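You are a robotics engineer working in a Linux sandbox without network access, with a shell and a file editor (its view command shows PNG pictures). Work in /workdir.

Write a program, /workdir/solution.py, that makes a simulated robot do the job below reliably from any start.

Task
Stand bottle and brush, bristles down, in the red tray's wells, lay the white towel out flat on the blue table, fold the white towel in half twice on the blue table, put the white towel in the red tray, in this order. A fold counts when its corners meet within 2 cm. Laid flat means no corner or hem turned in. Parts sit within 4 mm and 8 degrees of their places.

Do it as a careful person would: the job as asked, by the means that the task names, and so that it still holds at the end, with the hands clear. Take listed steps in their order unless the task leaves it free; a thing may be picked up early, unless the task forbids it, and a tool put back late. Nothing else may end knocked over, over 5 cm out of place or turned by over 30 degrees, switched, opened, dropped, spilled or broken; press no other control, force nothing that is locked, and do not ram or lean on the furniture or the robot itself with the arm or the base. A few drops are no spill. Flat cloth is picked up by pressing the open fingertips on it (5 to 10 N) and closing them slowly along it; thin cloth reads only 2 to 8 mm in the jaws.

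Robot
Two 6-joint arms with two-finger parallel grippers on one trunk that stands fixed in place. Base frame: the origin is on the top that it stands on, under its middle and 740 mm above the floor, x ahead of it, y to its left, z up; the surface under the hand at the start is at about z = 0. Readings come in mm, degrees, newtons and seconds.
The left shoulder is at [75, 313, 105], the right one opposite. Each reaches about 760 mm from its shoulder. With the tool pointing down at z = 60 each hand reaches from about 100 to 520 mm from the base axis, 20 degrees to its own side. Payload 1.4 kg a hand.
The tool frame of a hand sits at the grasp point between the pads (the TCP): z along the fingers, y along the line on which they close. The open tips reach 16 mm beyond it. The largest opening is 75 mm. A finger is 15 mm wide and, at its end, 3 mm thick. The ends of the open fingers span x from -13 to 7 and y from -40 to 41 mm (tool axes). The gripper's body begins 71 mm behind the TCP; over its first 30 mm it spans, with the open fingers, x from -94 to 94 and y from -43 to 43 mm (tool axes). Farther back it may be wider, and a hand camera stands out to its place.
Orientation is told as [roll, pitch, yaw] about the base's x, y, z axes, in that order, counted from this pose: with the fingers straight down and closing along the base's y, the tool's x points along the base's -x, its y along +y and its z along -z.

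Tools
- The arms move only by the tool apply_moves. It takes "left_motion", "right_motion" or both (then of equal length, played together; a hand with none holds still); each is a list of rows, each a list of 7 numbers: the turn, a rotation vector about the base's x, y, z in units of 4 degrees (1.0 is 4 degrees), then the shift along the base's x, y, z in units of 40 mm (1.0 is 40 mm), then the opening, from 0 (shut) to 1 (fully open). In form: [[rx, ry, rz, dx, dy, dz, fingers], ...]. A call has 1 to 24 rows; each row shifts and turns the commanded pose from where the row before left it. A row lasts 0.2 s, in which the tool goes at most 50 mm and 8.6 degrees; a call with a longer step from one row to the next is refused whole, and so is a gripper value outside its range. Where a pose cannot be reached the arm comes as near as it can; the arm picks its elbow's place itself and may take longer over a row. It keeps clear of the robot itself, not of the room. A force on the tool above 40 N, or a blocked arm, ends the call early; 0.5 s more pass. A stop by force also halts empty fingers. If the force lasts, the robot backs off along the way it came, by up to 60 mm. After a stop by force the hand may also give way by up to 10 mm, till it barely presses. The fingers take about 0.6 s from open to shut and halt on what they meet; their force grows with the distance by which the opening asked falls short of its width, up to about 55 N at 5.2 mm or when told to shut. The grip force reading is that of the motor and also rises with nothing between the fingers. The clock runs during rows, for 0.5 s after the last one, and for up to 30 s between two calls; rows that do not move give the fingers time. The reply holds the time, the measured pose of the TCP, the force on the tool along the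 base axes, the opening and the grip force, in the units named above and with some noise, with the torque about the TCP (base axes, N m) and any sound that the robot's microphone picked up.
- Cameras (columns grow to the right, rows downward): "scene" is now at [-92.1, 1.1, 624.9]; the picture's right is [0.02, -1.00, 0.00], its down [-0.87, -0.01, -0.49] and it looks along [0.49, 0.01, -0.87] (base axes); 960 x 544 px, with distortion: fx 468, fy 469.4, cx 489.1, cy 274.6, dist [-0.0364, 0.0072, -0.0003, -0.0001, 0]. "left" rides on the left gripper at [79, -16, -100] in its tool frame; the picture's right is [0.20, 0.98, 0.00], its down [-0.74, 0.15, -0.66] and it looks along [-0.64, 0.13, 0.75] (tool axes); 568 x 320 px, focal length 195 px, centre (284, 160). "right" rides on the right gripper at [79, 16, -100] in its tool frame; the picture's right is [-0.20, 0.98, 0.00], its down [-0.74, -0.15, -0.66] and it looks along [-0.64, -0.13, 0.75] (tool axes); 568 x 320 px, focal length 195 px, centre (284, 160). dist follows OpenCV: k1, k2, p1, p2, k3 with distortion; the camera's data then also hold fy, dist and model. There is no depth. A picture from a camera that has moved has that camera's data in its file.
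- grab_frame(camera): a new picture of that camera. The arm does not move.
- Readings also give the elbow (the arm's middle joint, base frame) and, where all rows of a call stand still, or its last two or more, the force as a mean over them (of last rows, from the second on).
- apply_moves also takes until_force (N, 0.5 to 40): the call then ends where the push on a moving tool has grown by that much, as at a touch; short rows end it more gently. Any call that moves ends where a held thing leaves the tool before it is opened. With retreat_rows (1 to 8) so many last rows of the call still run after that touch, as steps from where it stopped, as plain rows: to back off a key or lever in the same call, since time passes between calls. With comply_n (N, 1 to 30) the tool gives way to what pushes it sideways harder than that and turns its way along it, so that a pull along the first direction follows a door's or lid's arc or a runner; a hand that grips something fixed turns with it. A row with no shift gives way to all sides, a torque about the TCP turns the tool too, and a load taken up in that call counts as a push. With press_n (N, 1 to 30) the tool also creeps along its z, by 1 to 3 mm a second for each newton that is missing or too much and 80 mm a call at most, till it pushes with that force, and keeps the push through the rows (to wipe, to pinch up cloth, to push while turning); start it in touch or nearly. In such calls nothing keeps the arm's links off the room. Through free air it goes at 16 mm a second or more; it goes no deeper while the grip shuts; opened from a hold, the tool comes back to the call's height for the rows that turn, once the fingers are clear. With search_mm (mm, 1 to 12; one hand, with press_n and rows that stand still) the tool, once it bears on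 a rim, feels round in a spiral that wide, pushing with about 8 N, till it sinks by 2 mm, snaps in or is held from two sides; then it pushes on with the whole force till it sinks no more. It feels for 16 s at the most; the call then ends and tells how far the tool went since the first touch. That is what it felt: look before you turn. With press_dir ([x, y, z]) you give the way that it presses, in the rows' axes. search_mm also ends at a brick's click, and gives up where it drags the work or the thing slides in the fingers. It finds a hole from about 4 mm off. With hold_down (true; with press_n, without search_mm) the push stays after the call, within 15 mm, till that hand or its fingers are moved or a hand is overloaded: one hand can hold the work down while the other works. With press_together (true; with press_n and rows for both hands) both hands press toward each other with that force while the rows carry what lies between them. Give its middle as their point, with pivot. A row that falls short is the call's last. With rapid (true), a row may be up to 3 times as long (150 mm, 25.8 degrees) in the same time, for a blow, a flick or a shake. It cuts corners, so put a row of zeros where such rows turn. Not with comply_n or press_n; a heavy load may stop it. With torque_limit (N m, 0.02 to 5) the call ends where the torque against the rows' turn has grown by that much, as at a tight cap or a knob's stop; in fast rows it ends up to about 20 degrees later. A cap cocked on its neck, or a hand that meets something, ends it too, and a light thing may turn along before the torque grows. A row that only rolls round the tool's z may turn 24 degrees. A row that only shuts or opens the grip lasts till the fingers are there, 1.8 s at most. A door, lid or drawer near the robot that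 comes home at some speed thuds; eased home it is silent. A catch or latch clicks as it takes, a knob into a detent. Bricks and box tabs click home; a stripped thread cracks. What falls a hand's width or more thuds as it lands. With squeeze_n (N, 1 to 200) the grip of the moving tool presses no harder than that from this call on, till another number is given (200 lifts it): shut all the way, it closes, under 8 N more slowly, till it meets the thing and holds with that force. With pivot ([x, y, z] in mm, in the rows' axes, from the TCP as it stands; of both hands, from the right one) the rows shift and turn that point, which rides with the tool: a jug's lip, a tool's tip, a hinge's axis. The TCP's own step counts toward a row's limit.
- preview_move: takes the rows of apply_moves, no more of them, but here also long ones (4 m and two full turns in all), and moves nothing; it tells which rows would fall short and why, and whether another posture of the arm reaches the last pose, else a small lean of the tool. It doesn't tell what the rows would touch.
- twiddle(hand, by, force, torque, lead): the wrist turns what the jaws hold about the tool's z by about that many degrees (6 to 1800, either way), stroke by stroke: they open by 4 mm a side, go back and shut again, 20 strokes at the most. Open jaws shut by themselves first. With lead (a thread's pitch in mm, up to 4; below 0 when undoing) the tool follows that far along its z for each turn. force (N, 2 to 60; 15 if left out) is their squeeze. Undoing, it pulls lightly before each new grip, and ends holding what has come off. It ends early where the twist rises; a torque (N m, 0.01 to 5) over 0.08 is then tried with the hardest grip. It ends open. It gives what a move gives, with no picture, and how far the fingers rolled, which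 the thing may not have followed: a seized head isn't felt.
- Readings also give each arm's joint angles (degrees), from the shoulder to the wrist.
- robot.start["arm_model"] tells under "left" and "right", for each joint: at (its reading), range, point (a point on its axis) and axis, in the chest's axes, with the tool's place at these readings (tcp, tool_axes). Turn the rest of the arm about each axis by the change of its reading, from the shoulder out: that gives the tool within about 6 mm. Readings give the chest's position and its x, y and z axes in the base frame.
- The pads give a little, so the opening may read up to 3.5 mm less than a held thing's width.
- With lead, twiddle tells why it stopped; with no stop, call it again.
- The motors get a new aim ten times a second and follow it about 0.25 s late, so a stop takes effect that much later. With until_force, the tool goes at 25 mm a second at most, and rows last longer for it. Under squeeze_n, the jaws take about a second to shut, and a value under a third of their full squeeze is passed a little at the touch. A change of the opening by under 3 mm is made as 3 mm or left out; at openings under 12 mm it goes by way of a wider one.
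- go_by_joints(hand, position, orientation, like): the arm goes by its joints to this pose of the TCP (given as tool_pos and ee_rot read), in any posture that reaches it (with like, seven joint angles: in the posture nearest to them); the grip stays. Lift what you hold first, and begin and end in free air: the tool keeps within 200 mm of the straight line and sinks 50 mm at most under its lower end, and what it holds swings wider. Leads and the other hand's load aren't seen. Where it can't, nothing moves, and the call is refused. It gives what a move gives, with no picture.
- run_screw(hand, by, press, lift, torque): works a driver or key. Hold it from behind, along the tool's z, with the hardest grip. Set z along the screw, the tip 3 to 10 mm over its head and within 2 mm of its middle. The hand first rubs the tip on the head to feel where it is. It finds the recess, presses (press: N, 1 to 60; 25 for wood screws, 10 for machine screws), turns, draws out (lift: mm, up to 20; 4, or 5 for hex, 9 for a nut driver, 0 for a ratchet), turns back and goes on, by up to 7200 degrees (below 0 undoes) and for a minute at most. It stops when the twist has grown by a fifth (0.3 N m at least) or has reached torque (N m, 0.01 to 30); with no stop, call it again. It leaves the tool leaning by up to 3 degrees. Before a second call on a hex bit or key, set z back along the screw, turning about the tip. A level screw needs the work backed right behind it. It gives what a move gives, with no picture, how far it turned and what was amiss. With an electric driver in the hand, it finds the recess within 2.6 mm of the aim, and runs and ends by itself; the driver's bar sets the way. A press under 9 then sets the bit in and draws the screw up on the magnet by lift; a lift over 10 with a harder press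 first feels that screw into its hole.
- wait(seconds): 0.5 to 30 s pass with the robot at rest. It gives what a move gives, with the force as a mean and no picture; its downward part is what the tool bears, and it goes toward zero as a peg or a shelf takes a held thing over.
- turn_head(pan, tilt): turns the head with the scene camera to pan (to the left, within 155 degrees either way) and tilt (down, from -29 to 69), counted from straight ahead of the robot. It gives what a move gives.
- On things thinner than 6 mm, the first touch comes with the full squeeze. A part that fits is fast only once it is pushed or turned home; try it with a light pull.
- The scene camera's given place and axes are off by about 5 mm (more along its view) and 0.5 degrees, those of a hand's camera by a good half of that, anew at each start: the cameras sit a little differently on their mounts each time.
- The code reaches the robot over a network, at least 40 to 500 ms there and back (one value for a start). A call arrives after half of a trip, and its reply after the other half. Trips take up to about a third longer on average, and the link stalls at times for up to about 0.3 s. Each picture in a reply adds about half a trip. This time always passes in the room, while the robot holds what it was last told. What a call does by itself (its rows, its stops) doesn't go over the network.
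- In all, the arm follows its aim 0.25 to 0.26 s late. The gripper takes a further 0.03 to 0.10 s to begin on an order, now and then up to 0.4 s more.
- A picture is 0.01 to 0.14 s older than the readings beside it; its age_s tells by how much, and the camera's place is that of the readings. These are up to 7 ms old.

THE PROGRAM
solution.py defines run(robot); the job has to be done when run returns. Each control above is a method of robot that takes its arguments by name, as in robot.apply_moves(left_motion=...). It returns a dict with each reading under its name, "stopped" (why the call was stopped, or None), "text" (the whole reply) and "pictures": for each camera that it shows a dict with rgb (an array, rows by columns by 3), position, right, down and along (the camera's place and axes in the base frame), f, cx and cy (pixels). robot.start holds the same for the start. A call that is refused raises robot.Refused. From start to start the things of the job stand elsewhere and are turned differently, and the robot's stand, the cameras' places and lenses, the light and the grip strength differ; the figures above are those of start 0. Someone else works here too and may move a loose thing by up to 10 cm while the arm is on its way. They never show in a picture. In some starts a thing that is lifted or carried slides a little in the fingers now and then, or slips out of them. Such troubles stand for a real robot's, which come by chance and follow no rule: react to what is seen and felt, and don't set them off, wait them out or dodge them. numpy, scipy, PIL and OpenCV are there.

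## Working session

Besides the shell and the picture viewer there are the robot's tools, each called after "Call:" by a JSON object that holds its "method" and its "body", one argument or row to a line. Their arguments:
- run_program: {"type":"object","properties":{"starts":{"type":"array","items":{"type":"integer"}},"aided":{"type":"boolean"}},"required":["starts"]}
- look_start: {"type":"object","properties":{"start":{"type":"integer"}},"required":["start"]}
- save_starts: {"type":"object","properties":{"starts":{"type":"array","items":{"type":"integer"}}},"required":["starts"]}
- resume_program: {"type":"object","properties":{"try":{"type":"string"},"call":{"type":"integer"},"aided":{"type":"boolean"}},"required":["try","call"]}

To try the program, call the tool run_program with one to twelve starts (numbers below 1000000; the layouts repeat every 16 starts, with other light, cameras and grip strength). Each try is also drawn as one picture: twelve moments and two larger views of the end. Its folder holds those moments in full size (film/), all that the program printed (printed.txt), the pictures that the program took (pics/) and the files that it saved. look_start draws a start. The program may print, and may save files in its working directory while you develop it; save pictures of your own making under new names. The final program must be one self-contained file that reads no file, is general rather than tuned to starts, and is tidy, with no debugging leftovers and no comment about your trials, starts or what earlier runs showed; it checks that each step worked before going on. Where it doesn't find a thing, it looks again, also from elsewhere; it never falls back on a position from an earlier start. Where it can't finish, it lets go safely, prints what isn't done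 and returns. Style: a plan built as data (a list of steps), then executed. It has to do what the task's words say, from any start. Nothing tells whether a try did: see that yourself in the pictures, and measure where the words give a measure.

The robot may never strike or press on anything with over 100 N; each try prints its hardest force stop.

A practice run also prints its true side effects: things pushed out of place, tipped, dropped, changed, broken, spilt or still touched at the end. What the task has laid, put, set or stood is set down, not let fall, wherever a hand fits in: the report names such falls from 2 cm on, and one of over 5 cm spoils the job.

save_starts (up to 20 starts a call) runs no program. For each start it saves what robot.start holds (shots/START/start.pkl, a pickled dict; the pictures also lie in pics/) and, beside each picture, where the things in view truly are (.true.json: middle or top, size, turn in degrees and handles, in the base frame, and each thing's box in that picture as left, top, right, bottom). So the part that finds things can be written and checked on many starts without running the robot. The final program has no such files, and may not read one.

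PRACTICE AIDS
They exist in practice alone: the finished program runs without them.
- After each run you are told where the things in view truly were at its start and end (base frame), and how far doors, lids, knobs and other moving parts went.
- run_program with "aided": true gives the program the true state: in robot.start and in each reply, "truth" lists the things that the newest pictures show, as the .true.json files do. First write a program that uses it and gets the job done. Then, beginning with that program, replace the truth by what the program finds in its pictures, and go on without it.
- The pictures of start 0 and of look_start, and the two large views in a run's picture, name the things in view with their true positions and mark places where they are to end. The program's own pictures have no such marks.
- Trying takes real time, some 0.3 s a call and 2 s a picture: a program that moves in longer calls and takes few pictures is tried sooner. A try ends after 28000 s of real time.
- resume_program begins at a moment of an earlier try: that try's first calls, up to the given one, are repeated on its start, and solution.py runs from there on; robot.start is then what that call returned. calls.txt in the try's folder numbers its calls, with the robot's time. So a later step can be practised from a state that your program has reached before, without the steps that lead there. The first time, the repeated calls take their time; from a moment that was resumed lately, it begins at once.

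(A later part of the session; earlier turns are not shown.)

```bash
cd /workdir; ls -R . | grep -v shots | head -60
```

```text
.:
dev
pics
runs
solution.py
start0

./dev:
kin.py

./pics:

./runs:
002_start0

./runs/002_start0:
calls.txt
film
film.png
pics
printed.txt
solution.py

./runs/002_start0/film:
00_0s.png
01_6s.png
02_6s.png
03_12s.png
04_12s.png
05_18s.png
06_18s.png
07_20s.png
08_20s.png
09_23s.png
10_23s.png
11_24s.png

./runs/002_start0/pics:
000_left.json
000_left.png
000_right.json
000_right.png
000_scene.json
000_scene.png
020_right.json
020_right.png
021_scene.json
021_scene.png
023_left.json
023_left.png
025_scene.json
025_scene.png

0
1
10
11
12
13
14
```

```bash
cd /workdir/runs/002_start0; head -42 printed.txt; cat calls.txt | head -30; python3 -c "
from PIL import Image
W=Image.new('RGB',(1528,1088))
W.paste(Image.open('pics/021_scene.png'),(0,0));W.paste(Image.open('pics/025_scene.png'),(0,544));W.paste(Image.open('pics/020_right.png'),(960,0));W.paste(Image.open('pics/023_left.png'),(960,320));W.paste(Image.open('film/11_24s.png').resize((568,426)),(960,640));W.save('/tmp/a.png'); print(Image.open('film/11_24s.png').size, Image.open('film.png').size)"
```

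```text
['Refused', 'start']
start 0.0 None L [242.9, 493.9, 120.5] [0.3, 0.3, 0.0] [0.0, 0.3, -0.2] R [396.5, -295.4, 124.8] [0.5, 1.0, 0.0] [0.7, 1.8, -0.1] ['scene', 'right', 'left'] 0.0
still 1.1 None L [243.0, 493.8, 120.5] [0.3, 0.3, 0.0] [0.4, -0.2, 0.7] R [396.5, -295.1, 124.8] [0.5, 1.0, 0.0] [0.6, -0.3, 0.8] [] 0.8
still 2.3 None L [243.0, 493.8, 120.5] [0.3, 0.3, 0.0] [-0.4, 0.8, 0.1] R [396.5, -295.1, 124.8] [0.5, 1.0, 0.0] [0.0, 0.2, 0.6] [] 1.5
clock: 2.3
left_tool_pos: [243.0, 493.8, 120.5]
left_ee_rot: [0.3, 0.3, 0.0]
left_contact_force: [-0.4, 0.8, 0.1]
left_mean force: [0.23, 0.23, 0.16]
left_wrist_torque: [0.0, 0.0, 0.01]
left_opening: 75.1
left_finger_force: 0.0
left_joint angles: [-40.3, 5.8, 0.0, 99.6, 74.6, 90.4, -40.3]
left_elbow: [96.1, 330.0, 368.0]
right_tool_pos: [396.5, -295.1, 124.8]
right_ee_rot: [0.5, 1.0, 0.0]
right_contact_force: [0.0, 0.2, 0.6]
right_mean force: [-0.27, 0.18, -0.12]
right_wrist_torque: [0.02, 0.0, 0.02]
right_opening: 75.1
right_finger_force: 0.0
right_joint angles: [0.5, 25.4, 0.0, 73.6, 81.9, 89.5, 0.5]
right_elbow: [193.0, -299.0, 344.0]
left joints allow a turn about the tool's z of: [80.0, -170.0]
right joints allow a turn about the tool's z of: [120.0, -120.0]
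chest position: [-0.2, 0.1, 105.1]
chest axes: [[1.0, 0.0, 0.0], [0.0, 1.0, 0.0], [0.0, 0.0, 1.0]]
head pan, tilt: [0.9, 60.5]
dict_keys(['stopped', 'text', 'clock', 'left_tool_pos', 'left_ee_rot', 'left_contact_force', 'left_mean force', 'left_wrist_torque', 'left_opening', 'left_finger_force', 'left_joint angles', 'left_elbow', 'right_tool_pos', 'right_ee_rot', 'right_contact_force', 'right_mean force', 'right_wrist_torque', 'right_opening', 'right_finger_force', 'right_joint angles', 'right_elbow', "left joints allow a turn about the tool's z of", "right joints allow a turn about the tool's z of", 'chest position', 'chest axes', 'head pan, tilt', 'pictures'])
up100 tilt30 4.1 None L [243.0, 494.9, 215.4] [-0.2, -28.9, 0.6] [0.7, -0.7, -2.5] R [397.2, -295.0, 223.6] [0.4, -28.4, 0.1] [2.0, -0.1, 3.0] [] 2.8
wait 5.9 None L [242.9, 495.0, 215.5] [-0.2, -28.9, 0.6] [1.6, -0.2, -2.1] R [397.2, -295.1, 223.6] [0.5, -28.4, 0.1] [2.2, 0.2, 2.2] [] 3.9
still 7.1 None L [243.0, 494.9, 215.7] [-0.2, -28.9, 0.6] [-0.1, 0.8, -0.3] R [397.1, -295.1, 223.5] [0.5, -28.4, 0.1] [2.3, -1.1, 2.0] [] 5.6
x-100 8.9 None L [243.0, 494.9, 215.8] [-0.1, -28.9, 0.5] [0.8, -0.8, -1.4] R [301.2, -295.5, 227.0] [0.5, -29.6, 0.1] [2.4, -2.3, 3.3] [] 6.8
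x+100 10.6 None L [243.1, 495.1, 216.2] [-0.1, -28.9, 0.5] [-0.4, 1.4, -1.0] R [391.0, -295.0, 223.1] [0.6, -28.4, 0.0] [-3.8, 0.4, -3.6] [] 8.1
y+2 11.6 None L [243.1, 495.1, 216.2] [-0.1, -28.9, 0.5] [0.0, -0.3, -0.8] R [391.7, -293.9, 223.8] [0.5, -28.5, 0.1] [-1.3, -0.6, -1.4] [] 8.9
y+2 12.5 None L [243.1, 495.1, 216.3] [-0.1, -28.9, 0.5] [0.8, -1.1, -1.6] R [392.3, -292.8, 223.5] [0.6, -28.5, 0.2] [-0.4, -1.1, -0.6] [] 10.6
y+2 13.5 None L [243.1, 495.1, 216.4] [-0.1, -29.0, 0.5] [0.4, 0.4, -1.5] R [392.5, -290.2, 223.6] [0.7, -28.5, 0.2] [-2.1, -1.1, -1.2] [] 11.4
y+2 14.4 None L [243.1, 495.1, 216.4] [-0.1, -29.0, 0.5] [0.1, -0.2, 0.1] R [392.4, -288.5, 223.6] [0.7, -28.5, 0.2] [-1.2, -0.1, -1.9] [] 12.1
z+2 15.4 None L [243.1, 495.1, 216.5] [-0.1, -29.0, 0.5] [-0.5, 0.3, 0.1] R [393.7, -287.4, 225.7] [0.8, -28.9, 0.2] [-0.2, -0.8, -1.3] [] 12.8
z+2 16.4 None L [243.1, 495.2, 216.6] [-0.1, -29.0, 0.5] [1.0, -0.7, -0.1] R [395.0, -287.2, 228.4] [0.8, -29.3, 0.2] [-2.5, -1.0, -3.7] [] 13.5
z+2 17.5 None L [243.1, 495.2, 216.6] [0.0, -29.0, 0.5] [0.0, 0.7, -0.8] R [395.4, -287.5, 230.6] [0.8, -29.3, 0.2] [-1.8, 0.5, -2.0] [] 14.2
z+2 18.6 None L [243.1, 495.2, 216.7] [0.0, -29.0, 0.5] [0.3, -0.3, -0.9] R [395.9, -287.4, 232.4] [0.8, -29.3, 0.2] [-2.4, -0.6, -2.5] [] 16.0
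1 1.1 s apply_moves
2 2.3 s apply_moves
3 4.1 s apply_moves
4 5.9 s wait
5 7.1 s apply_moves
6 8.9 s apply_moves
7 10.6 s apply_moves
8 11.6 s apply_moves
9 12.5 s apply_moves
10 13.5 s apply_moves
11 14.4 s apply_moves
12 15.4 s apply_moves
13 16.4 s apply_moves
14 17.5 s apply_moves
15 18.6 s apply_moves
16 19.0 s preview_move
17 19.3 s grab_frame
18 19.6 s grab_frame
19 21.4 s go_by_joints
20 21.6 s grab_frame
21 23.2 s turn_head
22 23.4 s grab_frame
(640, 400) (1280, 1000)
```

View /tmp/a.png

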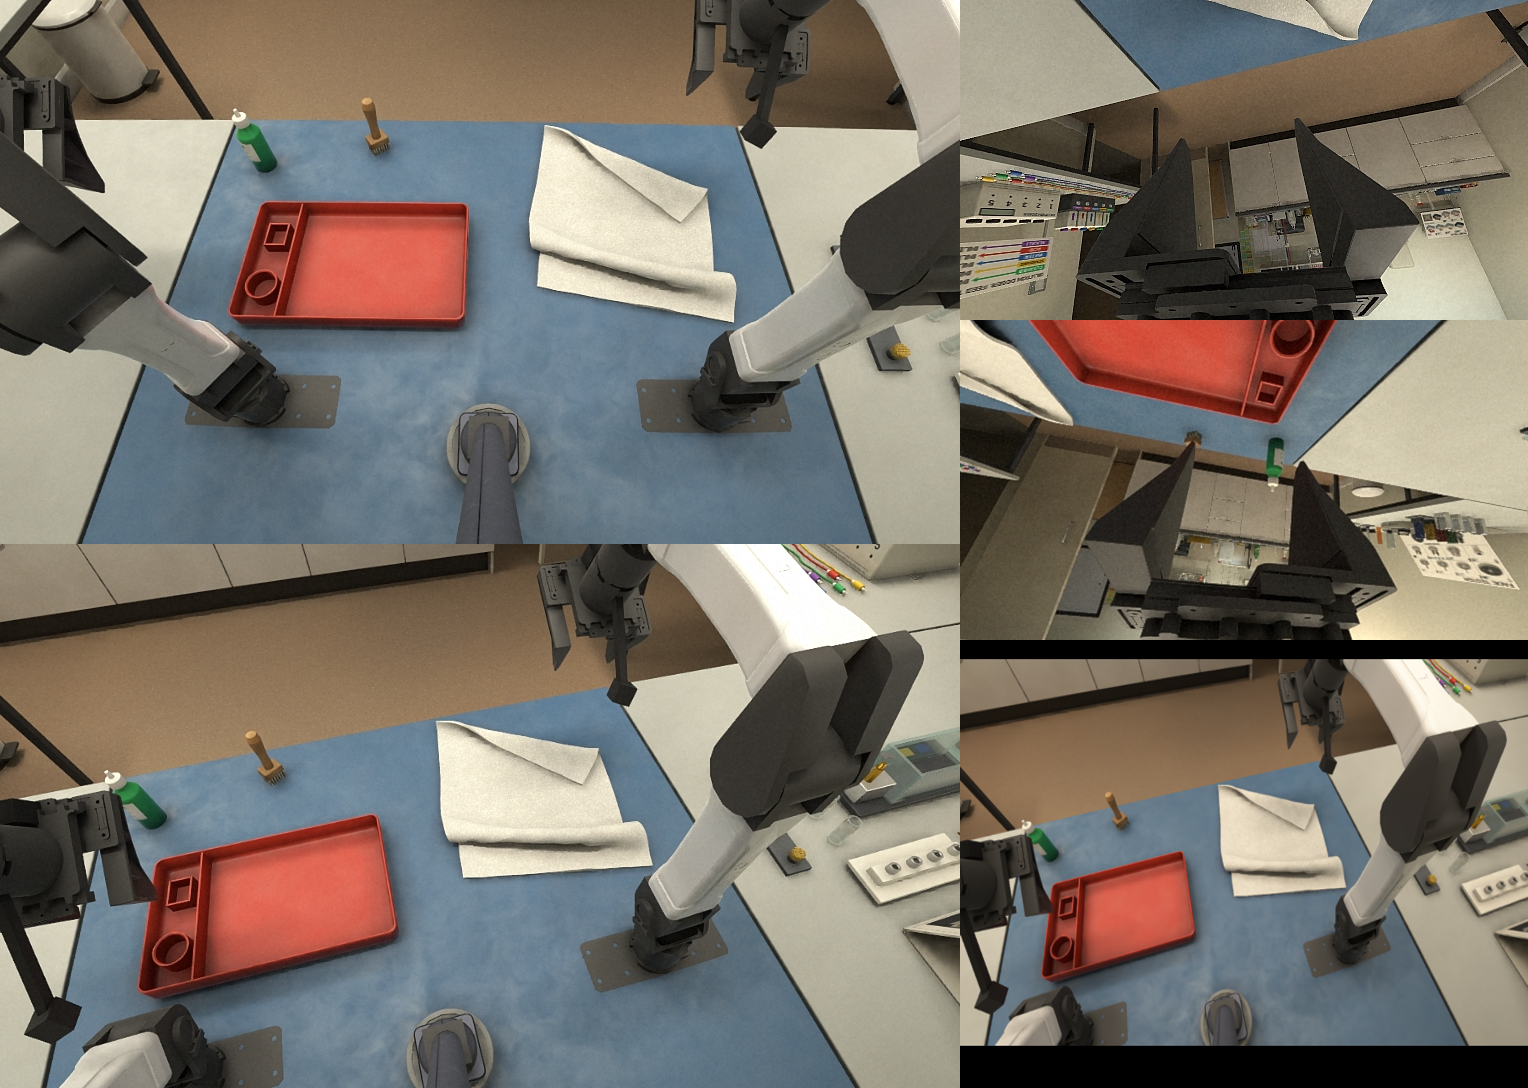

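```bash
cd /workdir; cat > dev/lib0.py <<'E'
import numpy as np, time, pickle, cv2
from scipy.spatial.transform import Rotation as Ro
HANDS=('left','right')
DOWN=np.diag([-1.,1,-1])
def tool(az,tilt,roll=0):
    return Ro.from_euler('ZY',[az,-tilt],degrees=True).as_matrix()@DOWN@Ro.from_euler('z',roll,degrees=True).as_matrix()
def rv(R): return Ro.from_matrix(R).as_rotvec(degrees=True)
def rot(v): return Ro.from_rotvec(v,degrees=True).as_matrix()
class Bot:
    def __init__(s,robot):
        s.r=robot; s.now=robot.start; s.log=[]
        s.aim={h:s.pose(h) for h in HANDS}
        s.grip={h:min(1,max(0,s.now[h+'_opening']/75.)) if s.now[h+'_opening']>12 else 0 for h in HANDS}
    def pose(s,h):
        return np.array(s.now[h+'_tool_pos'],float),Ro.from_euler('xyz',s.now[h+'_ee_rot'],degrees=True).as_matrix()@DOWN
    def show(s,tag,hs=HANDS):
        n=s.now
        print(f"{tag:14s} t={n['clock']}",*[f"{h[0].upper()} {n[h+'_tool_pos']} {n[h+'_ee_rot']} F{n[h+'_contact_force']} o{n[h+'_opening']} g{n[h+'_finger_force']}" for h in hs],n['stopped'] or '')
    def play(s,rows,**kw):
        n=max(len(r) for r in rows.values())
        for i in range(0,n,24):
            s.now=s.r.apply_moves(**{h+'_motion':[list(map(float,x)) for x in r[i:i+24]] for h,r in rows.items()},**kw)
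            if s.now['stopped']: break
        for h,r in rows.items():
            s.grip[h]=r[-1][6]
            if s.now['stopped'] or 'press_n' in kw: s.aim[h]=s.pose(h)
            else:
                p,R=s.aim[h]
                for x in r: p=p+np.array(x[3:6])*40; R=rot(np.array(x[:3])*4)@R
                s.aim[h]=(p,R)
    def path(s,paths,step=35,turn=7.5,grip=None,**kw):
        cur={h:s.aim[h] for h in paths}; rows={h:[] for h in paths}
        for k in range(len(next(iter(paths.values())))):
            d={h:(np.array(w[k][0],float)-cur[h][0],rv((cur[h][1] if w[k][1] is None else w[k][1])@cur[h][1].T)) for h,w in paths.items()}
            n=max(1,int(np.ceil(max(max(np.linalg.norm(a)/step,np.linalg.norm(b)/turn) for a,b in d.values()))))
            for h,(a,b) in d.items():
                rows[h]+=[[*(b/n/4),*(a/n/40),s.grip[h] if grip is None else grip]]*n
                cur[h]=(cur[h][0]+a,rot(b)@cur[h][1])
        s.play(rows,**kw)
    def go(s,h,p,R=None,**kw): s.path({h:[(p,R)]},**kw)
    def by(s,h,d,**kw): s.path({h:[(s.aim[h][0]+np.array(d),None)]},**kw)
    def joints(s,h,p,R):
        s.now=s.r.go_by_joints(hand=h,position=list(map(float,p)),orientation=list(map(float,Ro.from_matrix(R@DOWN).as_euler('xyz',degrees=True))))
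        s.aim[h]=s.pose(h)
    def fingers(s,h,g,n=1,**kw):
        g0=s.grip[h]
        s.play({h:[[0]*6+[g0+(g-g0)*(i+1)/n] for i in range(n)]},**kw)
    def pic(s,c,tag=None):
        r=s.r.grab_frame(camera=c); p=r['pictures'][c]
        s.truth=r.get('truth')
        if tag: cv2.imwrite(f'{tag}_{c}.png',p['rgb'][:,:,::-1])
        s.log.append((tag,c,{k:v for k,v in p.items() if k!='rgb'},{k:v for k,v in s.now.items() if k not in('pictures','text')},s.truth))
        pickle.dump(s.log,open('log.pkl','wb'))
        return p
    def towel(s,tag=None):
        s.pic('scene',tag)
        t=s.truth if isinstance(s.truth,list) else s.truth['things']
        for x in t:
            if 'towel' in x['name']:
                c=np.array(x['own_corners']); print('  towel',tag,x['own_corners'],x['top_z'],x['lies_open'],'sides',np.linalg.norm(c-np.roll(c,-1,0),axis=1).round(), {k:v for k,v in x.items() if k not in('name','centre','corners','top_z','own_corners','lies_open','box')}); return c
E
cat > dev/e1.py <<'E'
def pinch(b,h,p,R,op,tag):
    b.go(h,[p[0],p[1],70],R,grip=op/75); b.show('above',[h])
    b.go(h,[p[0],p[1],35]); b.show('near',[h])
    b.go(h,[p[0],p[1],0],step=5,until_force=4); b.show('touch',[h]); print(b.now['text'][:300])
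    b.pic(h,tag+'a')
    g=op/75
    b.play({h:[[0]*6+[g]]*4+[[0]*6+[g*(1-(i+1)/10)] for i in range(10)]+[[0]*7]*2},press_n=7); b.show('pinched',[h]); print(b.now['text'][:300])
    b.pic(h,tag+'b')
def run(robot):
    b=Bot(robot)
    c=b.towel('00')
    R=tool(0,0)
    m=(c[2]+c[3])/2
    u=(c[2]-c[3]); u/=np.linalg.norm(u); v=np.array([u[1],-u[0],0])
    az=np.degrees(np.arctan2(v[1],v[0]))
    p=m+v*15
    pinch(b,'right',p,tool(az,0),40,'01')
    b.by('right',[0,0,25]); b.show('lift'); b.pic('right','02'); b.towel('02')
    b.by('right',-v*50,step=12); b.show('pull'); b.pic('right','03'); b.towel('03')
    b.by('right',-v*20+[0,60,0],step=12); b.show('pull'); b.pic('right','04'); b.towel('04')
    b.by('right',[0,0,-20]); b.fingers('right',.5); b.by('right',[0,0,80]); b.show('up')
    c=b.towel('05')
    d=c[0]-c[1]; d[2]=0; d/=np.linalg.norm(d); n=np.array([-d[1],d[0],0])
    p=c[0]-d*15+n*12
    pinch(b,'right',p,tool(np.degrees(np.arctan2(d[1],d[0]))+90,10),30,'06')
    b.by('right',[0,0,40]); b.show('lift'); b.pic('right','07'); b.towel('07')
    b.by('right',n*70+[0,0,30],step=15); b.pic('right','08'); b.towel('08')
    b.by('right',n*70+[0,0,-60],step=15); b.pic('right','09'); b.towel('09')
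    b.fingers('right',.5); b.by('right',[0,0,80]); b.go('right',[200,-500,130],tool(-50,10))
    b.towel('10')
E
cat > dev/sheet.py <<'E'
import sys,glob,os
from PIL import Image,ImageDraw
d=sys.argv[1]; pat=sys.argv[2] if len(sys.argv)>2 else '*'
cols=int(sys.argv[3]) if len(sys.argv)>3 else 4
fs=sorted(f for p in pat.split(',') for f in glob.glob(f'{d}/{p}.png') if 'film' not in os.path.basename(f))
w=1800//cols; h=w*320//568
W=Image.new('RGB',(w*cols,h*((len(fs)+cols-1)//cols)))
for i,f in enumerate(fs):
    im=Image.open(f).convert('RGB')
    if im.width==960 and len(sys.argv)>4: im=im.crop(eval(sys.argv[4]))
    if im.width==568: im=im.rotate(180)
    im.thumbnail((w,h)) if im.width>w else None
    if im.width<w and im.height<h:
        k=min(w/im.width,h/im.height); im=im.resize((int(im.width*k),int(im.height*k)),Image.LANCZOS)
    ImageDraw.Draw(im).text((3,3),os.path.basename(f)[:-4],fill='yellow')
    W.paste(im,((i%cols)*w,(i//cols)*h))
W.save('/tmp/a.png')
E
cat dev/lib0.py dev/e1.py > solution.py
```

```text
(no output)
```

Call:
{"method": "run_program", "body": {
  "starts": [0],
  "aided": true
}}

```text
start 0: the program ran to its end; ended at 46 s after 39 calls; force stops 0; side effects: none; picture: runs/003_start0/film.png
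truly, at the start (base frame, mm): green spotter bottle middle [471.0, 396.0, 62.0], turned 180.0 degrees; tamping brush middle [511.0, 201.0, 53.0], turned -144.0 degrees; white towel middle [343.0, -215.0, 9.0], its own corners [[350.0, -307.0, 9.0], [555.0, -96.0, 18.0], [234.0, -71.0, 3.0], [179.0, -355.0, 3.0]], 67% lying open; blue table top [265.0, 10.0, 0.0], turned -90.0 degrees; red tray top [265.0, 168.0, 4.0], turned 90.0 degrees; red tray middle [265.0, 200.0, 18.0], turned 90.0 degrees; red carpet disc middle [291.0, -570.0, 24.0], turned 90.0 degrees; blue carpet disc middle [237.0, -570.0, 24.0], turned 90.0 degrees; clear press plate middle [255.0, 830.0, 20.0], turned 90.0 degrees; disc stand middle [210.0, -570.0, 9.0], turned 90.0 degrees; clear press plate middle [165.0, 830.0, 20.0], turned 90.0 degrees; green carpet disc middle [183.0, -570.0, 24.0], turned 90.0 degrees; plate board middle [165.0, 830.0, 9.0], turned 90.0 degrees; collecting vial middle [300.0, -665.0, 28.0], turned 90.0 degrees; yellow carpet disc middle [129.0, -570.0, 24.0], turned 90.0 degrees; collecting vial middle [248.0, -665.0, 28.0], turned 90.0 degrees
truly, at the end (base frame, mm): green spotter bottle middle [471.0, 396.0, 62.0], turned 180.0 degrees; tamping brush middle [511.0, 201.0, 53.0], turned -144.0 degrees; white towel middle [281.0, -207.0, 7.0], its own corners [[373.0, -412.0, 31.0], [435.0, -130.0, 10.0], [201.0, -31.0, 3.0], [98.0, -282.0, 3.0]], 73% lying open; blue table top [265.0, 10.0, 0.0], turned -90.0 degrees; red tray top [265.0, 168.0, 4.0], turned 90.0 degrees; green carpet disc middle [183.0, -570.0, 24.0], turned 90.0 degrees; blue carpet disc middle [237.0, -570.0, 24.0], turned 90.0 degrees; disc stand middle [210.0, -570.0, 9.0], turned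 90.0 degrees; yellow carpet disc middle [129.0, -570.0, 24.0], turned 90.0 degrees; red carpet disc middle [291.0, -570.0, 24.0], turned 90.0 degrees; collecting vial middle [196.0, -665.0, 28.0], turned 90.0 degrees; collecting vial middle [144.0, -665.0, 28.0], turned 90.0 degrees; collecting vial middle [248.0, -665.0, 28.0], turned 90.0 degrees; collecting vial middle [300.0, -665.0, 28.0], turned 90.0 degrees; white extractor lid middle [65.0, -745.0, 21.0], turned 90.0 degrees; red tray middle [265.0, 200.0, 18.0], turned 90.0 degrees
. 166.] {}
pull           t=18.2 L [243.0, 493.8, 120.5] [0.3, 0.3, 0.0] F[0.5, 0.2, 0.2] o75.1 g0.1 R [150.0, -144.8, 34.8] [0.1, 0.6, -10.9] F[-0.1, -2.7, -0.7] o4.8 g55.2 
  towel 04 [[268.0, -271.0, 9.0], [513.0, -114.0, 13.0], [201.0, -31.0, 3.0], [115.0, -271.0, 3.0]] 45.0 0.64 sides [291. 323. 255. 153.] {}
up             t=22.6 L [243.0, 493.8, 120.5] [0.3, 0.3, 0.0] F[-0.2, 0.6, 0.3] o75.1 g0.2 R [151.3, -144.1, 91.4] [-0.4, 0.6, -10.9] F[0.1, -0.9, -1.6] o37.7 g0.1 
  towel 05 [[269.0, -272.0, 9.0], [513.0, -114.0, 13.0], [201.0, -31.0, 3.0], [101.0, -269.0, 3.0]] 37.0 0.65 sides [291. 323. 258. 168.] {}
above          t=25.1 R [281.8, -275.0, 61.2] [-1.2, -9.3, -56.3] F[-4.0, 1.0, -1.2] o29.6 g0.1 
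near           t=26.4 R [289.3, -274.6, 30.9] [-0.2, -9.9, -56.6] F[-1.9, -0.2, 0.8] o29.6 g0.1 
touch          t=27.9 R [288.0, -274.6, 22.5] [-0.4, -9.8, -56.7] F[-0.5, -0.2, 1.1] o29.6 g0.1 stopped in row 4 (right hand): the force on the tool changed by as much as was asked; the commanded pose now lies on the row's line, as far along as the tool got
clock: 27.9
left_tool_pos: [243.0, 493.8, 120.5]
left_ee_rot: [0.3, 0.3, 0.0]
left_contact_force: [0.0, 0.0, -0.9]
left_wrist_torque: [0.02, 0.0, 0.0]
left_opening: 75.1
left_finger_force: 0.0
left_joint angles: [-40.3, 5.8, 0.0, 99.6, 74.6, 90.4, -40.3]
left_elbow: [95.1, 330.1, 368.2]
right_tool_p
pinched        t=32.7 R [292.6, -274.9, 20.0] [0.7, -10.0, -56.9] F[0.7, 1.0, 9.8] o3.4 g34.4 
clock: 32.7
left_tool_pos: [243.0, 493.8, 120.5]
left_ee_rot: [0.3, 0.3, 0.0]
left_contact_force: [-0.4, 0.2, 0.3]
left_mean force: [0.11, -0.07, -0.04]
left_wrist_torque: [0.05, -0.03, -0.01]
left_opening: 75.1
left_finger_force: 0.0
left_joint angles: [-40.3, 5.8, 0.0, 99.6, 74.6, 90.4, -40.3]
lef
lift           t=34.2 L [243.0, 493.8, 120.5] [0.3, 0.3, 0.0] F[0.4, 0.8, 0.3] o75.1 g0.0 R [285.6, -276.0, 45.2] [-1.1, -9.2, -56.7] F[-0.8, 1.3, -1.0] o3.4 g33.8 
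  towel 07 [[279.0, -264.0, 28.0], [499.0, -112.0, 27.0], [201.0, -31.0, 3.0], [100.0, -271.0, 3.0]] 37.0 0.64 sides [267. 310. 260. 181.] {}
  towel 08 [[318.0, -326.0, 62.0], [425.0, -94.0, 11.0], [201.0, -31.0, 3.0], [100.0, -271.0, 3.0]] 68.0 0.64 sides [261. 233. 260. 232.] {}
  towel 09 [[353.0, -380.0, 7.0], [418.0, -133.0, 10.0], [201.0, -31.0, 3.0], [98.0, -275.0, 3.0]] 33.0 0.71 sides [255. 240. 265. 276.] {}
  towel 10 [[373.0, -412.0, 31.0], [435.0, -130.0, 10.0], [201.0, -31.0, 3.0], [98.0, -282.0, 3.0]] 33.0 0.73 sides [289. 254. 271. 305.] {}
```

```bash
cd /workdir/runs/003_start0; ls; grep -E "^(above|near|touch|pinched|lift|pull|  towel)" printed.txt | sed 's/L \[243.*R/R/' | cut -c1-200 | head -12; python3 ../../dev/sheet.py . '*' 4 '(400,80,860,400)'
```

```text
00_scene.png
01a_right.png
01b_right.png
02_right.png
02_scene.png
03_right.png
03_scene.png
04_right.png
04_scene.png
05_scene.png
06a_right.png
06b_right.png
07_right.png
07_scene.png
08_right.png
08_scene.png
09_right.png
09_scene.png
10_scene.png
calls.txt
film
film.png
log.pkl
pics
printed.txt
solution.py
  towel 00 [[350.0, -307.0, 9.0], [555.0, -96.0, 18.0], [234.0, -71.0, 3.0], [179.0, -355.0, 3.0]] 42.0 0.67 sides [294. 322. 289. 178.] {}
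above          t=2.3 R [223.2, -215.5, 71.0] [0.2, 0.6, -10.6] F[2.9, -1.0, 0.2] o40.1 g0.0 
near           t=3.5 R [222.7, -214.0, 39.0] [0.8, -0.3, -11.0] F[0.8, -0.4, 1.8] o40.1 g0.0 
touch          t=5.4 R [221.4, -214.1, 20.6] [0.6, 0.0, -11.0] F[-0.2, -2.0, 1.5] o40.1 g0.1 stopped in row 6 (right hand): the force on the tool changed by as much as was asked; the commanded pose no
pinched        t=11.5 R [222.1, -213.0, 19.2] [0.8, -0.1, -11.1] F[-1.9, -2.2, 10.2] o4.8 g55.8 
lift           t=12.8 R [218.4, -214.5, 31.8] [0.2, 1.0, -11.2] F[-0.6, -0.4, -1.6] o4.8 g54.4 
  towel 02 [[351.0, -307.0, 9.0], [553.0, -95.0, 16.0], [225.0, -86.0, 3.0], [174.0, -336.0, 3.0]] 45.0 0.65 sides [293. 328. 255. 179.] {}
pull           t=15.3 R [176.4, -202.4, 36.0] [1.1, -0.2, -10.9] F[2.6, -0.1, -0.1] o4.8 g54.5 
  towel 03 [[321.0, -304.0, 9.0], [525.0, -97.0, 13.0], [204.0, -77.0, 3.0], [157.0, -331.0, 3.0]] 48.0 0.65 sides [291. 322. 258. 166.] {}
pull           t=18.2 R [150.0, -144.8, 34.8] [0.1, 0.6, -10.9] F[-0.1, -2.7, -0.7] o4.8 g55.2 
  towel 04 [[268.0, -271.0, 9.0], [513.0, -114.0, 13.0], [201.0, -31.0, 3.0], [115.0, -271.0, 3.0]] 45.0 0.64 sides [291. 323. 255. 153.] {}
  towel 05 [[269.0, -272.0, 9.0], [513.0, -114.0, 13.0], [201.0, -31.0, 3.0], [101.0, -269.0, 3.0]] 37.0 0.65 sides [291. 323. 258. 168.] {}
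```

View /tmp/a.png

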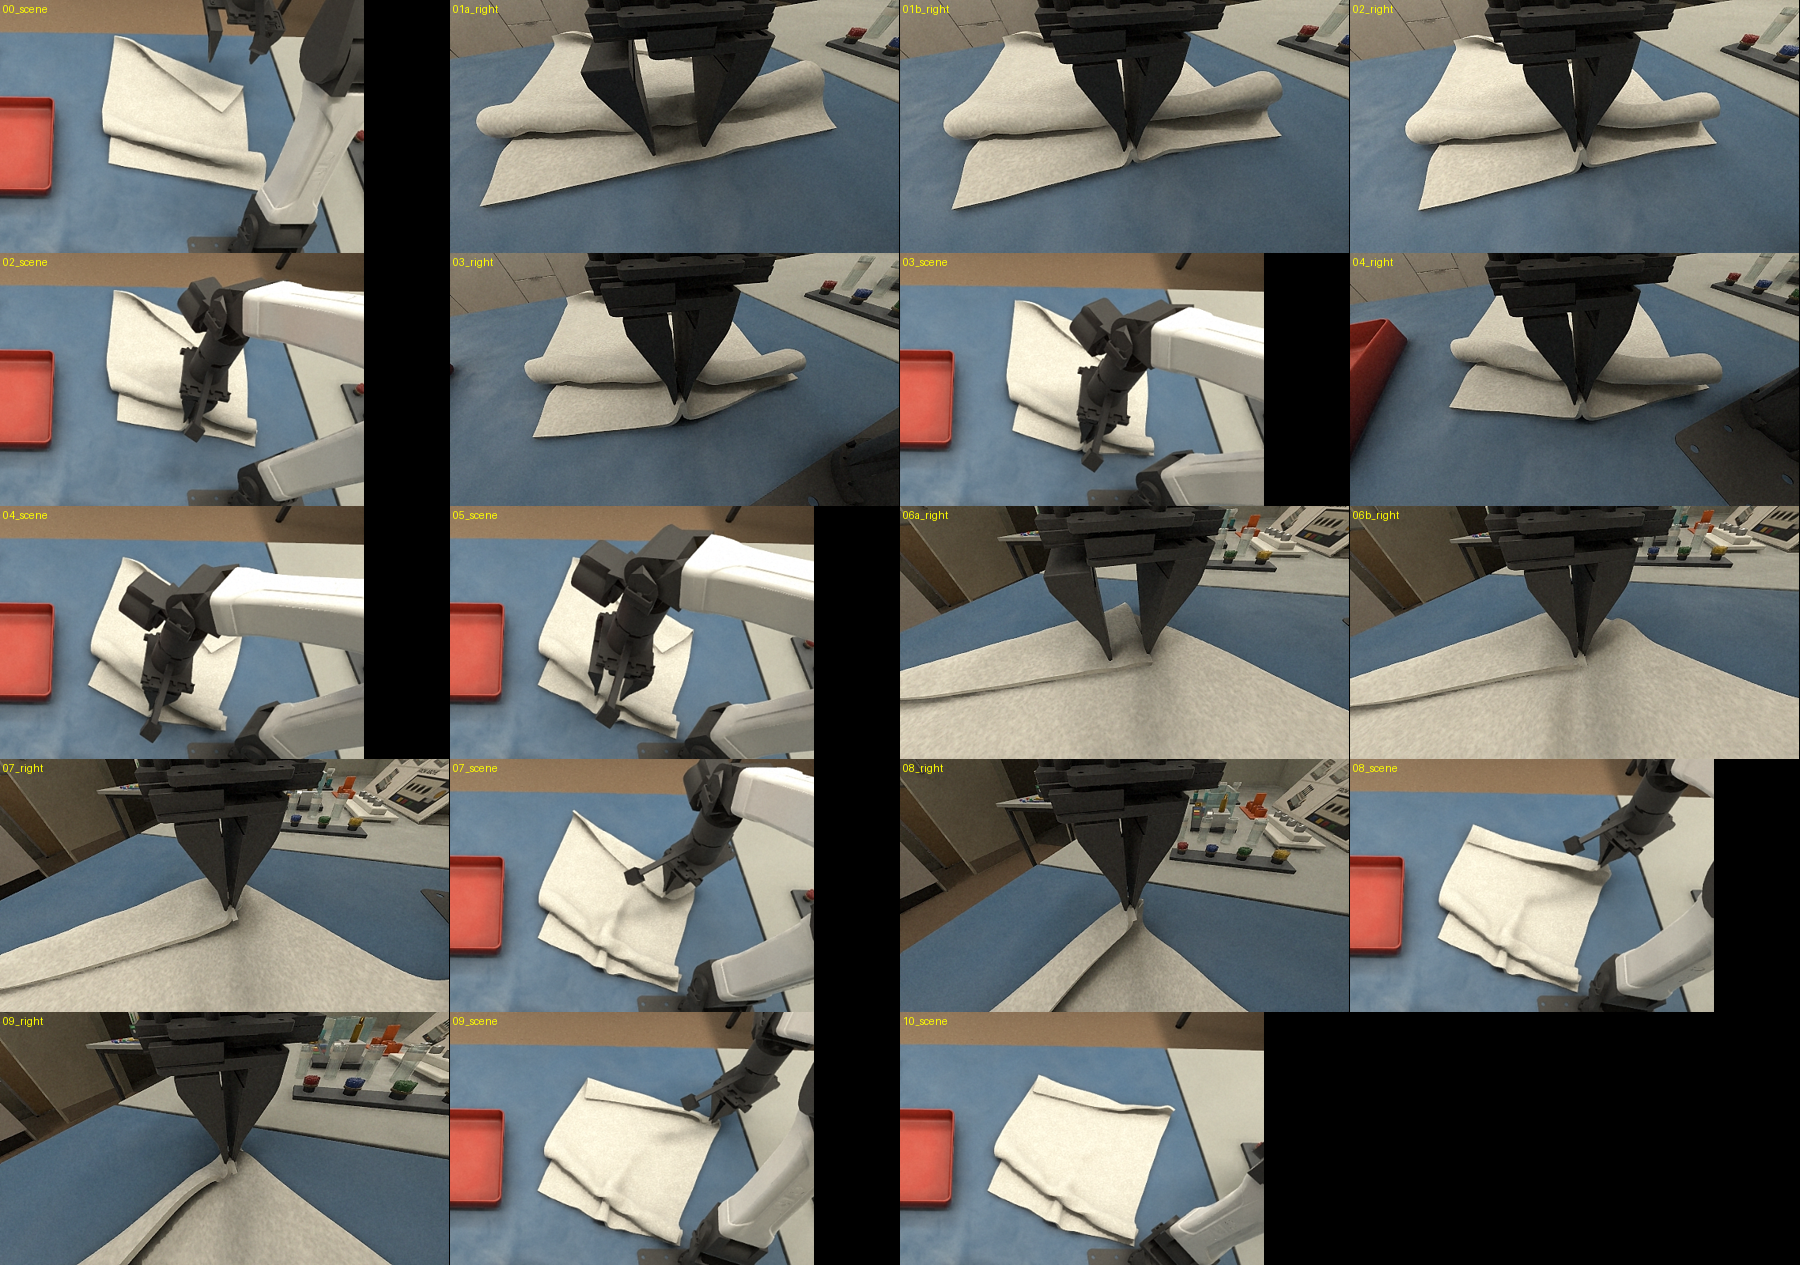

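```bash
cd /workdir; cat >> dev/lib0.py <<'E'
BASE={'left':np.array([60.,300]),'right':np.array([60.,-300])}
def azim(h,p):
    d=np.array(p[:2])-BASE[h]; return np.degrees(np.arctan2(d[1],d[0])),np.linalg.norm(d)
def leaned(h,p,az,lean):
    a=np.radians(azim(h,p)[0]); return rot(lean*np.array([np.sin(a),-np.cos(a),0]))@tool(az,0)
def need(h,p):
    r=azim(h,p)[1]
    for t in range(0,91,2):
        a=np.radians(t)
        wr=r-20-240*np.sin(a)+44*np.cos(a); wz=p[2]-105+240*np.cos(a)+44*np.sin(a)
        d=np.hypot(wr,wz)
        if d>503: continue
        fore=np.degrees(np.arctan2(wz,wr)-np.arccos(np.clip((d*d+252.3**2-264**2)/(2*d*252.3),-1,1)))-13.75
        if fore-(t-90)<84: return t
    return 90
def pinch(b,h,p,R,op,tag=None,press=7,n=8):
    b.go(h,[p[0],p[1],60],R,grip=op/75)
    b.go(h,[p[0],p[1],35])
    e=np.array([p[0],p[1],35])-b.pose(h)[0]; e[2]=0
    b.by(h,e+[0,0,-35],step=6,until_force=4); b.show('touch',[h])
    if tag: b.pic(h,tag+'a')
    g=op/75
    b.play({h:[[0]*6+[g]]*4+[[0]*6+[g*(1-(i+1)/n)] for i in range(n)]+[[0]*7]*2},press_n=press); b.show('pinched',[h])
    if tag: b.pic(h,tag+'b')
def park(b,hs=HANDS):
    b.path({h:[([200,480*(1 if h=='left' else -1),170],tool(50*(1 if h=='left' else -1),20))] for h in hs},step=45)
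E
cat > dev/e2.py <<'E'
def run(robot):
    b=Bot(robot)
    c=b.towel('00')
    u=c[1]-c[2]; u[2]=0; u/=np.linalg.norm(u); v=np.array([u[1],-u[0],0])
    a0=np.degrees(np.arctan2(u[1],u[0]))
    b.go('left',[250,300,170],tool(0,20)); b.go('left',[250,0,130],tool(-20,10))
    pl=c[2]+u*12+v*18; pr=c[1]-u*18+v*14
    pinch(b,'left',pl,tool(a0-10,0),30,'01')
    b.by('left',[0,0,25])
    pinch(b,'right',pr,tool(a0+25,25),35,'01')
    b.by('right',[0,0,25])
    b.towel('02')
    pl=b.pose('left')[0]; pr=b.pose('right')[0]
    m0=(pl+pr)/2; w0=np.linalg.norm(pl-pr); a0=np.degrees(np.arctan2(*(pr-pl)[1::-1]))
    m1=np.array([200,-205,345]); 
    def way(m,a,w):
        d=np.array([np.cos(np.radians(a)),np.sin(np.radians(a)),0])*w/2
        out={}
        for h,p,az in(('left',m-d,a-10),('right',m+d,a+25)):
            out[h]=(p,leaned(h,p,az,need(h,p)+3))
        return out
    def do(ws,**k): b.path({h:[w[h] for w in ws] for h in HANDS},**k)
    for k in range(2):
        ws=[way(m0+(m1-m0)*[t,t,t**.7],a0+(-90-a0)*t,w0+(360-w0)*t) for t in np.linspace(0,1,9)[1+4*k:5+4*k]]
        do(ws,step=25); b.show('lift'); b.towel(f'03{k}'); b.pic('left',f'03{k}'); b.pic('right',f'03{k}')
    do([way(np.array([170,-205,310]),-90,360)]+[way(np.array([170+300*t,-205,310-285*t]),-90,360) for t in (.25,.5)],step=20); b.show('lay'); b.towel('04'); b.pic('left','04'); b.pic('right','04')
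    do([way(np.array([170+300*t,-205,310-285*t]),-90,360) for t in (.75,1)],step=20); b.show('lay'); b.towel('05'); b.pic('left','05'); b.pic('right','05')
    b.play({h:[[0]*6+[.4]]*2 for h in HANDS})
    b.path({h:[(b.aim[h][0]+[0,0,90],leaned(h,b.aim[h][0],-70,35))] for h in HANDS})
    park(b); b.towel('06')
E
cat dev/lib0.py dev/e2.py > solution.py; python3 -c "
exec(open('dev/lib0.py').read())
for z in (20,100,200,300,350): print(z,[need('right',[60+r,-300,z]) for r in range(100,700,50)])"
```

```text
20 [0, 0, 0, 0, 0, 0, 0, 0, 12, 24, 34, 46]
100 [0, 0, 0, 0, 0, 0, 2, 8, 20, 30, 42, 52]
200 [30, 18, 12, 10, 12, 14, 18, 24, 34, 44, 52, 64]
300 [52, 44, 36, 34, 32, 34, 36, 44, 50, 58, 68, 78]
350 [60, 52, 48, 44, 42, 42, 48, 54, 60, 68, 76, 86]
```

Call:
{"method": "run_program", "body": {
  "starts": [0],
  "aided": true
}}

```text
start 0: the program ran to its end; ended at 50 s after 38 calls; force stops 0; side effects: none; picture: runs/004_start0/film.png
truly, at the start (base frame, mm): green spotter bottle middle [471.0, 396.0, 62.0], turned 180.0 degrees; tamping brush middle [511.0, 201.0, 53.0], turned -144.0 degrees; white towel middle [343.0, -215.0, 9.0], its own corners [[350.0, -307.0, 9.0], [555.0, -96.0, 18.0], [234.0, -71.0, 3.0], [179.0, -355.0, 3.0]], 67% lying open; blue table top [265.0, 10.0, 0.0], turned -90.0 degrees; red tray top [265.0, 168.0, 4.0], turned 90.0 degrees; red tray middle [265.0, 200.0, 18.0], turned 90.0 degrees; red carpet disc middle [291.0, -570.0, 24.0], turned 90.0 degrees; blue carpet disc middle [237.0, -570.0, 24.0], turned 90.0 degrees; clear press plate middle [255.0, 830.0, 20.0], turned 90.0 degrees; disc stand middle [210.0, -570.0, 9.0], turned 90.0 degrees; clear press plate middle [165.0, 830.0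, 20.0], turned 90.0 degrees; green carpet disc middle [183.0, -570.0, 24.0], turned 90.0 degrees; plate board middle [165.0, 830.0, 9.0], turned 90.0 degrees; collecting vial middle [300.0, -665.0, 28.0], turned 90.0 degrees; yellow carpet disc middle [129.0, -570.0, 24.0], turned 90.0 degrees; collecting vial middle [248.0, -665.0, 28.0], turned 90.0 degrees
truly, at the end (base frame, mm): green spotter bottle middle [471.0, 396.0, 62.0], turned 180.0 degrees; tamping brush middle [511.0, 201.0, 53.0], turned -144.0 degrees; white towel middle [335.0, -204.0, 3.0], its own corners [[198.0, -422.0, 3.0], [486.0, -404.0, 6.0], [482.0, -9.0, 10.0], [194.0, -1.0, 3.0]], 97% lying open; blue table top [265.0, 10.0, 0.0], turned -90.0 degrees; red tray top [265.0, 168.0, 4.0], turned 90.0 degrees; green carpet disc middle [183.0, -570.0, 24.0], turned 90.0 degrees; blue carpet disc middle [237.0, -570.0, 24.0], turned 90.0 degrees; yellow carpet disc middle [129.0, -570.0, 24.0], turned 90.0 degrees; disc stand middle [210.0, -570.0, 9.0], turned 90.0 degrees; red carpet disc middle [291.0, -570.0, 24.0], turned 90.0 degrees; collecting vial middle [196.0, -665.0, 28.0], turned 90.0 degrees; collecting vial middle [248.0, -665.0, 28.0], turned 90.0 degrees; collecting vial middle [144.0, -665.0, 28.0], turned 90.0 degrees; collecting vial middle [300.0, -665.0, 28.0], turned 90.0 degrees; red tray middle [265.0, 200.0, 18.0], turned 90.0 degrees; white extractor lid middle [65.0, -745.0, 21.0], turned 90.0 degrees
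  towel 00 [[350.0, -307.0, 9.0], [555.0, -96.0, 18.0], [234.0, -71.0, 3.0], [179.0, -355.0, 3.0]] 42.0 0.67 sides [294. 322. 289. 178.] {}
touch          t=9.4 L [245.1, -88.4, 25.0] [-0.4, -0.5, -14.5] F[-3.0, 5.3, 0.4] o30.3 g0.1 stopped in row 6 (left hand): the force on the tool changed by as much as was asked; the commanded pose now lies on the row's line, as far along as the tool got
pinched        t=13.8 L [243.8, -95.3, 22.1] [-2.3, -0.5, -14.5] F[2.0, -2.7, 8.1] o4.1 g40.4 
touch          t=20.0 R [536.5, -108.8, 23.0] [0.6, -25.6, 20.0] F[0.2, -1.2, 0.6] o35.0 g0.2 
pinched        t=21.4 R [536.7, -108.6, 21.8] [0.6, -25.5, 20.0] F[0.6, -0.7, 0.8] o35.0 g0.1 
  towel 02 [[350.0, -307.0, 9.0], [553.0, -104.0, 22.0], [230.0, -82.0, 16.0], [178.0, -352.0, 3.0]] 39.0 0.67 sides [287. 324. 275. 178.] {}
lift           t=27.0 L [183.2, -27.9, 198.4] [-2.8, -18.9, -54.8] F[0.8, -1.2, -0.8] o3.7 g37.6 R [406.5, -271.3, 213.4] [8.7, -18.4, -21.8] F[0.6, 1.3, -0.9] o2.4 g55.0 
  towel 030 [[304.0, -246.0, 8.0], [427.0, -276.0, 202.0], [176.0, -16.0, 181.0], [74.0, -160.0, 3.0]] 211.0 0.5 sides [232. 362. 251. 246.] {}
lift           t=31.4 L [199.1, -18.9, 315.7] [28.6, -35.0, -107.3] F[1.0, -1.0, 0.2] o3.4 g36.8 R [200.7, -387.4, 334.5] [34.5, -41.4, -77.6] F[1.8, 1.0, -3.8] o2.4 g55.4 
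  towel 031 [[207.0, -431.0, 71.0], [211.0, -409.0, 338.0], [202.0, -10.0, 295.0], [197.0, -19.0, 31.0]] 338.0 0.17 sides [268. 401. 264. 414.] {}
lay            t=36.4 L [315.2, -17.1, 148.3] [15.0, -10.7, -100.9] F[-1.4, 1.7, -2.7] o3.4 g36.5 R [316.1, -381.5, 159.6] [5.4, -3.7, -64.3] F[-3.7, 0.7, -2.0] o2.4 g54.7 
  towel 04 [[161.0, -422.0, 3.0], [324.0, -398.0, 142.0], [317.0, -2.0, 134.0], [176.0, -10.0, 4.0]] 158.0 0.68 sides [216. 396. 192. 412.] {}
lay            t=40.6 L [467.8, -24.7, 23.9] [22.3, -10.6, -101.3] F[-5.3, 2.9, 3.1] o3.4 g36.8 R [467.8, -384.4, 28.2] [3.2, -1.5, -64.1] F[-6.2, 0.8, 1.8] o2.4 g54.7 
  towel 05 [[199.0, -422.0, 3.0], [476.0, -400.0, 11.0], [471.0, -10.0, 11.0], [194.0, -1.0, 3.0]] 27.0 0.94 sides [278. 390. 277. 421.] {}
  towel 06 [[198.0, -422.0, 3.0], [486.0, -404.0, 6.0], [482.0, -9.0, 10.0], [194.0, -1.0, 3.0]] 13.0 0.97 sides [289. 395. 288. 421.] {}
```

```bash
cd /workdir/runs/004_start0; cat printed.txt | cut -c1-220; python3 ../../dev/sheet.py . '*' 4 '(330,60,860,400)'
```

```text
  towel 00 [[350.0, -307.0, 9.0], [555.0, -96.0, 18.0], [234.0, -71.0, 3.0], [179.0, -355.0, 3.0]] 42.0 0.67 sides [294. 322. 289. 178.] {}
touch          t=9.4 L [245.1, -88.4, 25.0] [-0.4, -0.5, -14.5] F[-3.0, 5.3, 0.4] o30.3 g0.1 stopped in row 6 (left hand): the force on the tool changed by as much as was asked; the commanded pose now lies on the row's l
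pinched        t=13.8 L [243.8, -95.3, 22.1] [-2.3, -0.5, -14.5] F[2.0, -2.7, 8.1] o4.1 g40.4 
touch          t=20.0 R [536.5, -108.8, 23.0] [0.6, -25.6, 20.0] F[0.2, -1.2, 0.6] o35.0 g0.2 
pinched        t=21.4 R [536.7, -108.6, 21.8] [0.6, -25.5, 20.0] F[0.6, -0.7, 0.8] o35.0 g0.1 
  towel 02 [[350.0, -307.0, 9.0], [553.0, -104.0, 22.0], [230.0, -82.0, 16.0], [178.0, -352.0, 3.0]] 39.0 0.67 sides [287. 324. 275. 178.] {}
lift           t=27.0 L [183.2, -27.9, 198.4] [-2.8, -18.9, -54.8] F[0.8, -1.2, -0.8] o3.7 g37.6 R [406.5, -271.3, 213.4] [8.7, -18.4, -21.8] F[0.6, 1.3, -0.9] o2.4 g55.0 
  towel 030 [[304.0, -246.0, 8.0], [427.0, -276.0, 202.0], [176.0, -16.0, 181.0], [74.0, -160.0, 3.0]] 211.0 0.5 sides [232. 362. 251. 246.] {}
lift           t=31.4 L [199.1, -18.9, 315.7] [28.6, -35.0, -107.3] F[1.0, -1.0, 0.2] o3.4 g36.8 R [200.7, -387.4, 334.5] [34.5, -41.4, -77.6] F[1.8, 1.0, -3.8] o2.4 g55.4 
  towel 031 [[207.0, -431.0, 71.0], [211.0, -409.0, 338.0], [202.0, -10.0, 295.0], [197.0, -19.0, 31.0]] 338.0 0.17 sides [268. 401. 264. 414.] {}
lay            t=36.4 L [315.2, -17.1, 148.3] [15.0, -10.7, -100.9] F[-1.4, 1.7, -2.7] o3.4 g36.5 R [316.1, -381.5, 159.6] [5.4, -3.7, -64.3] F[-3.7, 0.7, -2.0] o2.4 g54.7 
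  towel 04 [[161.0, -422.0, 3.0], [324.0, -398.0, 142.0], [317.0, -2.0, 134.0], [176.0, -10.0, 4.0]] 158.0 0.68 sides [216. 396. 192. 412.] {}
lay            t=40.6 L [467.8, -24.7, 23.9] [22.3, -10.6, -101.3] F[-5.3, 2.9, 3.1] o3.4 g36.8 R [467.8, -384.4, 28.2] [3.2, -1.5, -64.1] F[-6.2, 0.8, 1.8] o2.4 g54.7 
  towel 05 [[199.0, -422.0, 3.0], [476.0, -400.0, 11.0], [471.0, -10.0, 11.0], [194.0, -1.0, 3.0]] 27.0 0.94 sides [278. 390. 277. 421.] {}
  towel 06 [[198.0, -422.0, 3.0], [486.0, -404.0, 6.0], [482.0, -9.0, 10.0], [194.0, -1.0, 3.0]] 13.0 0.97 sides [289. 395. 288. 421.] {}
```

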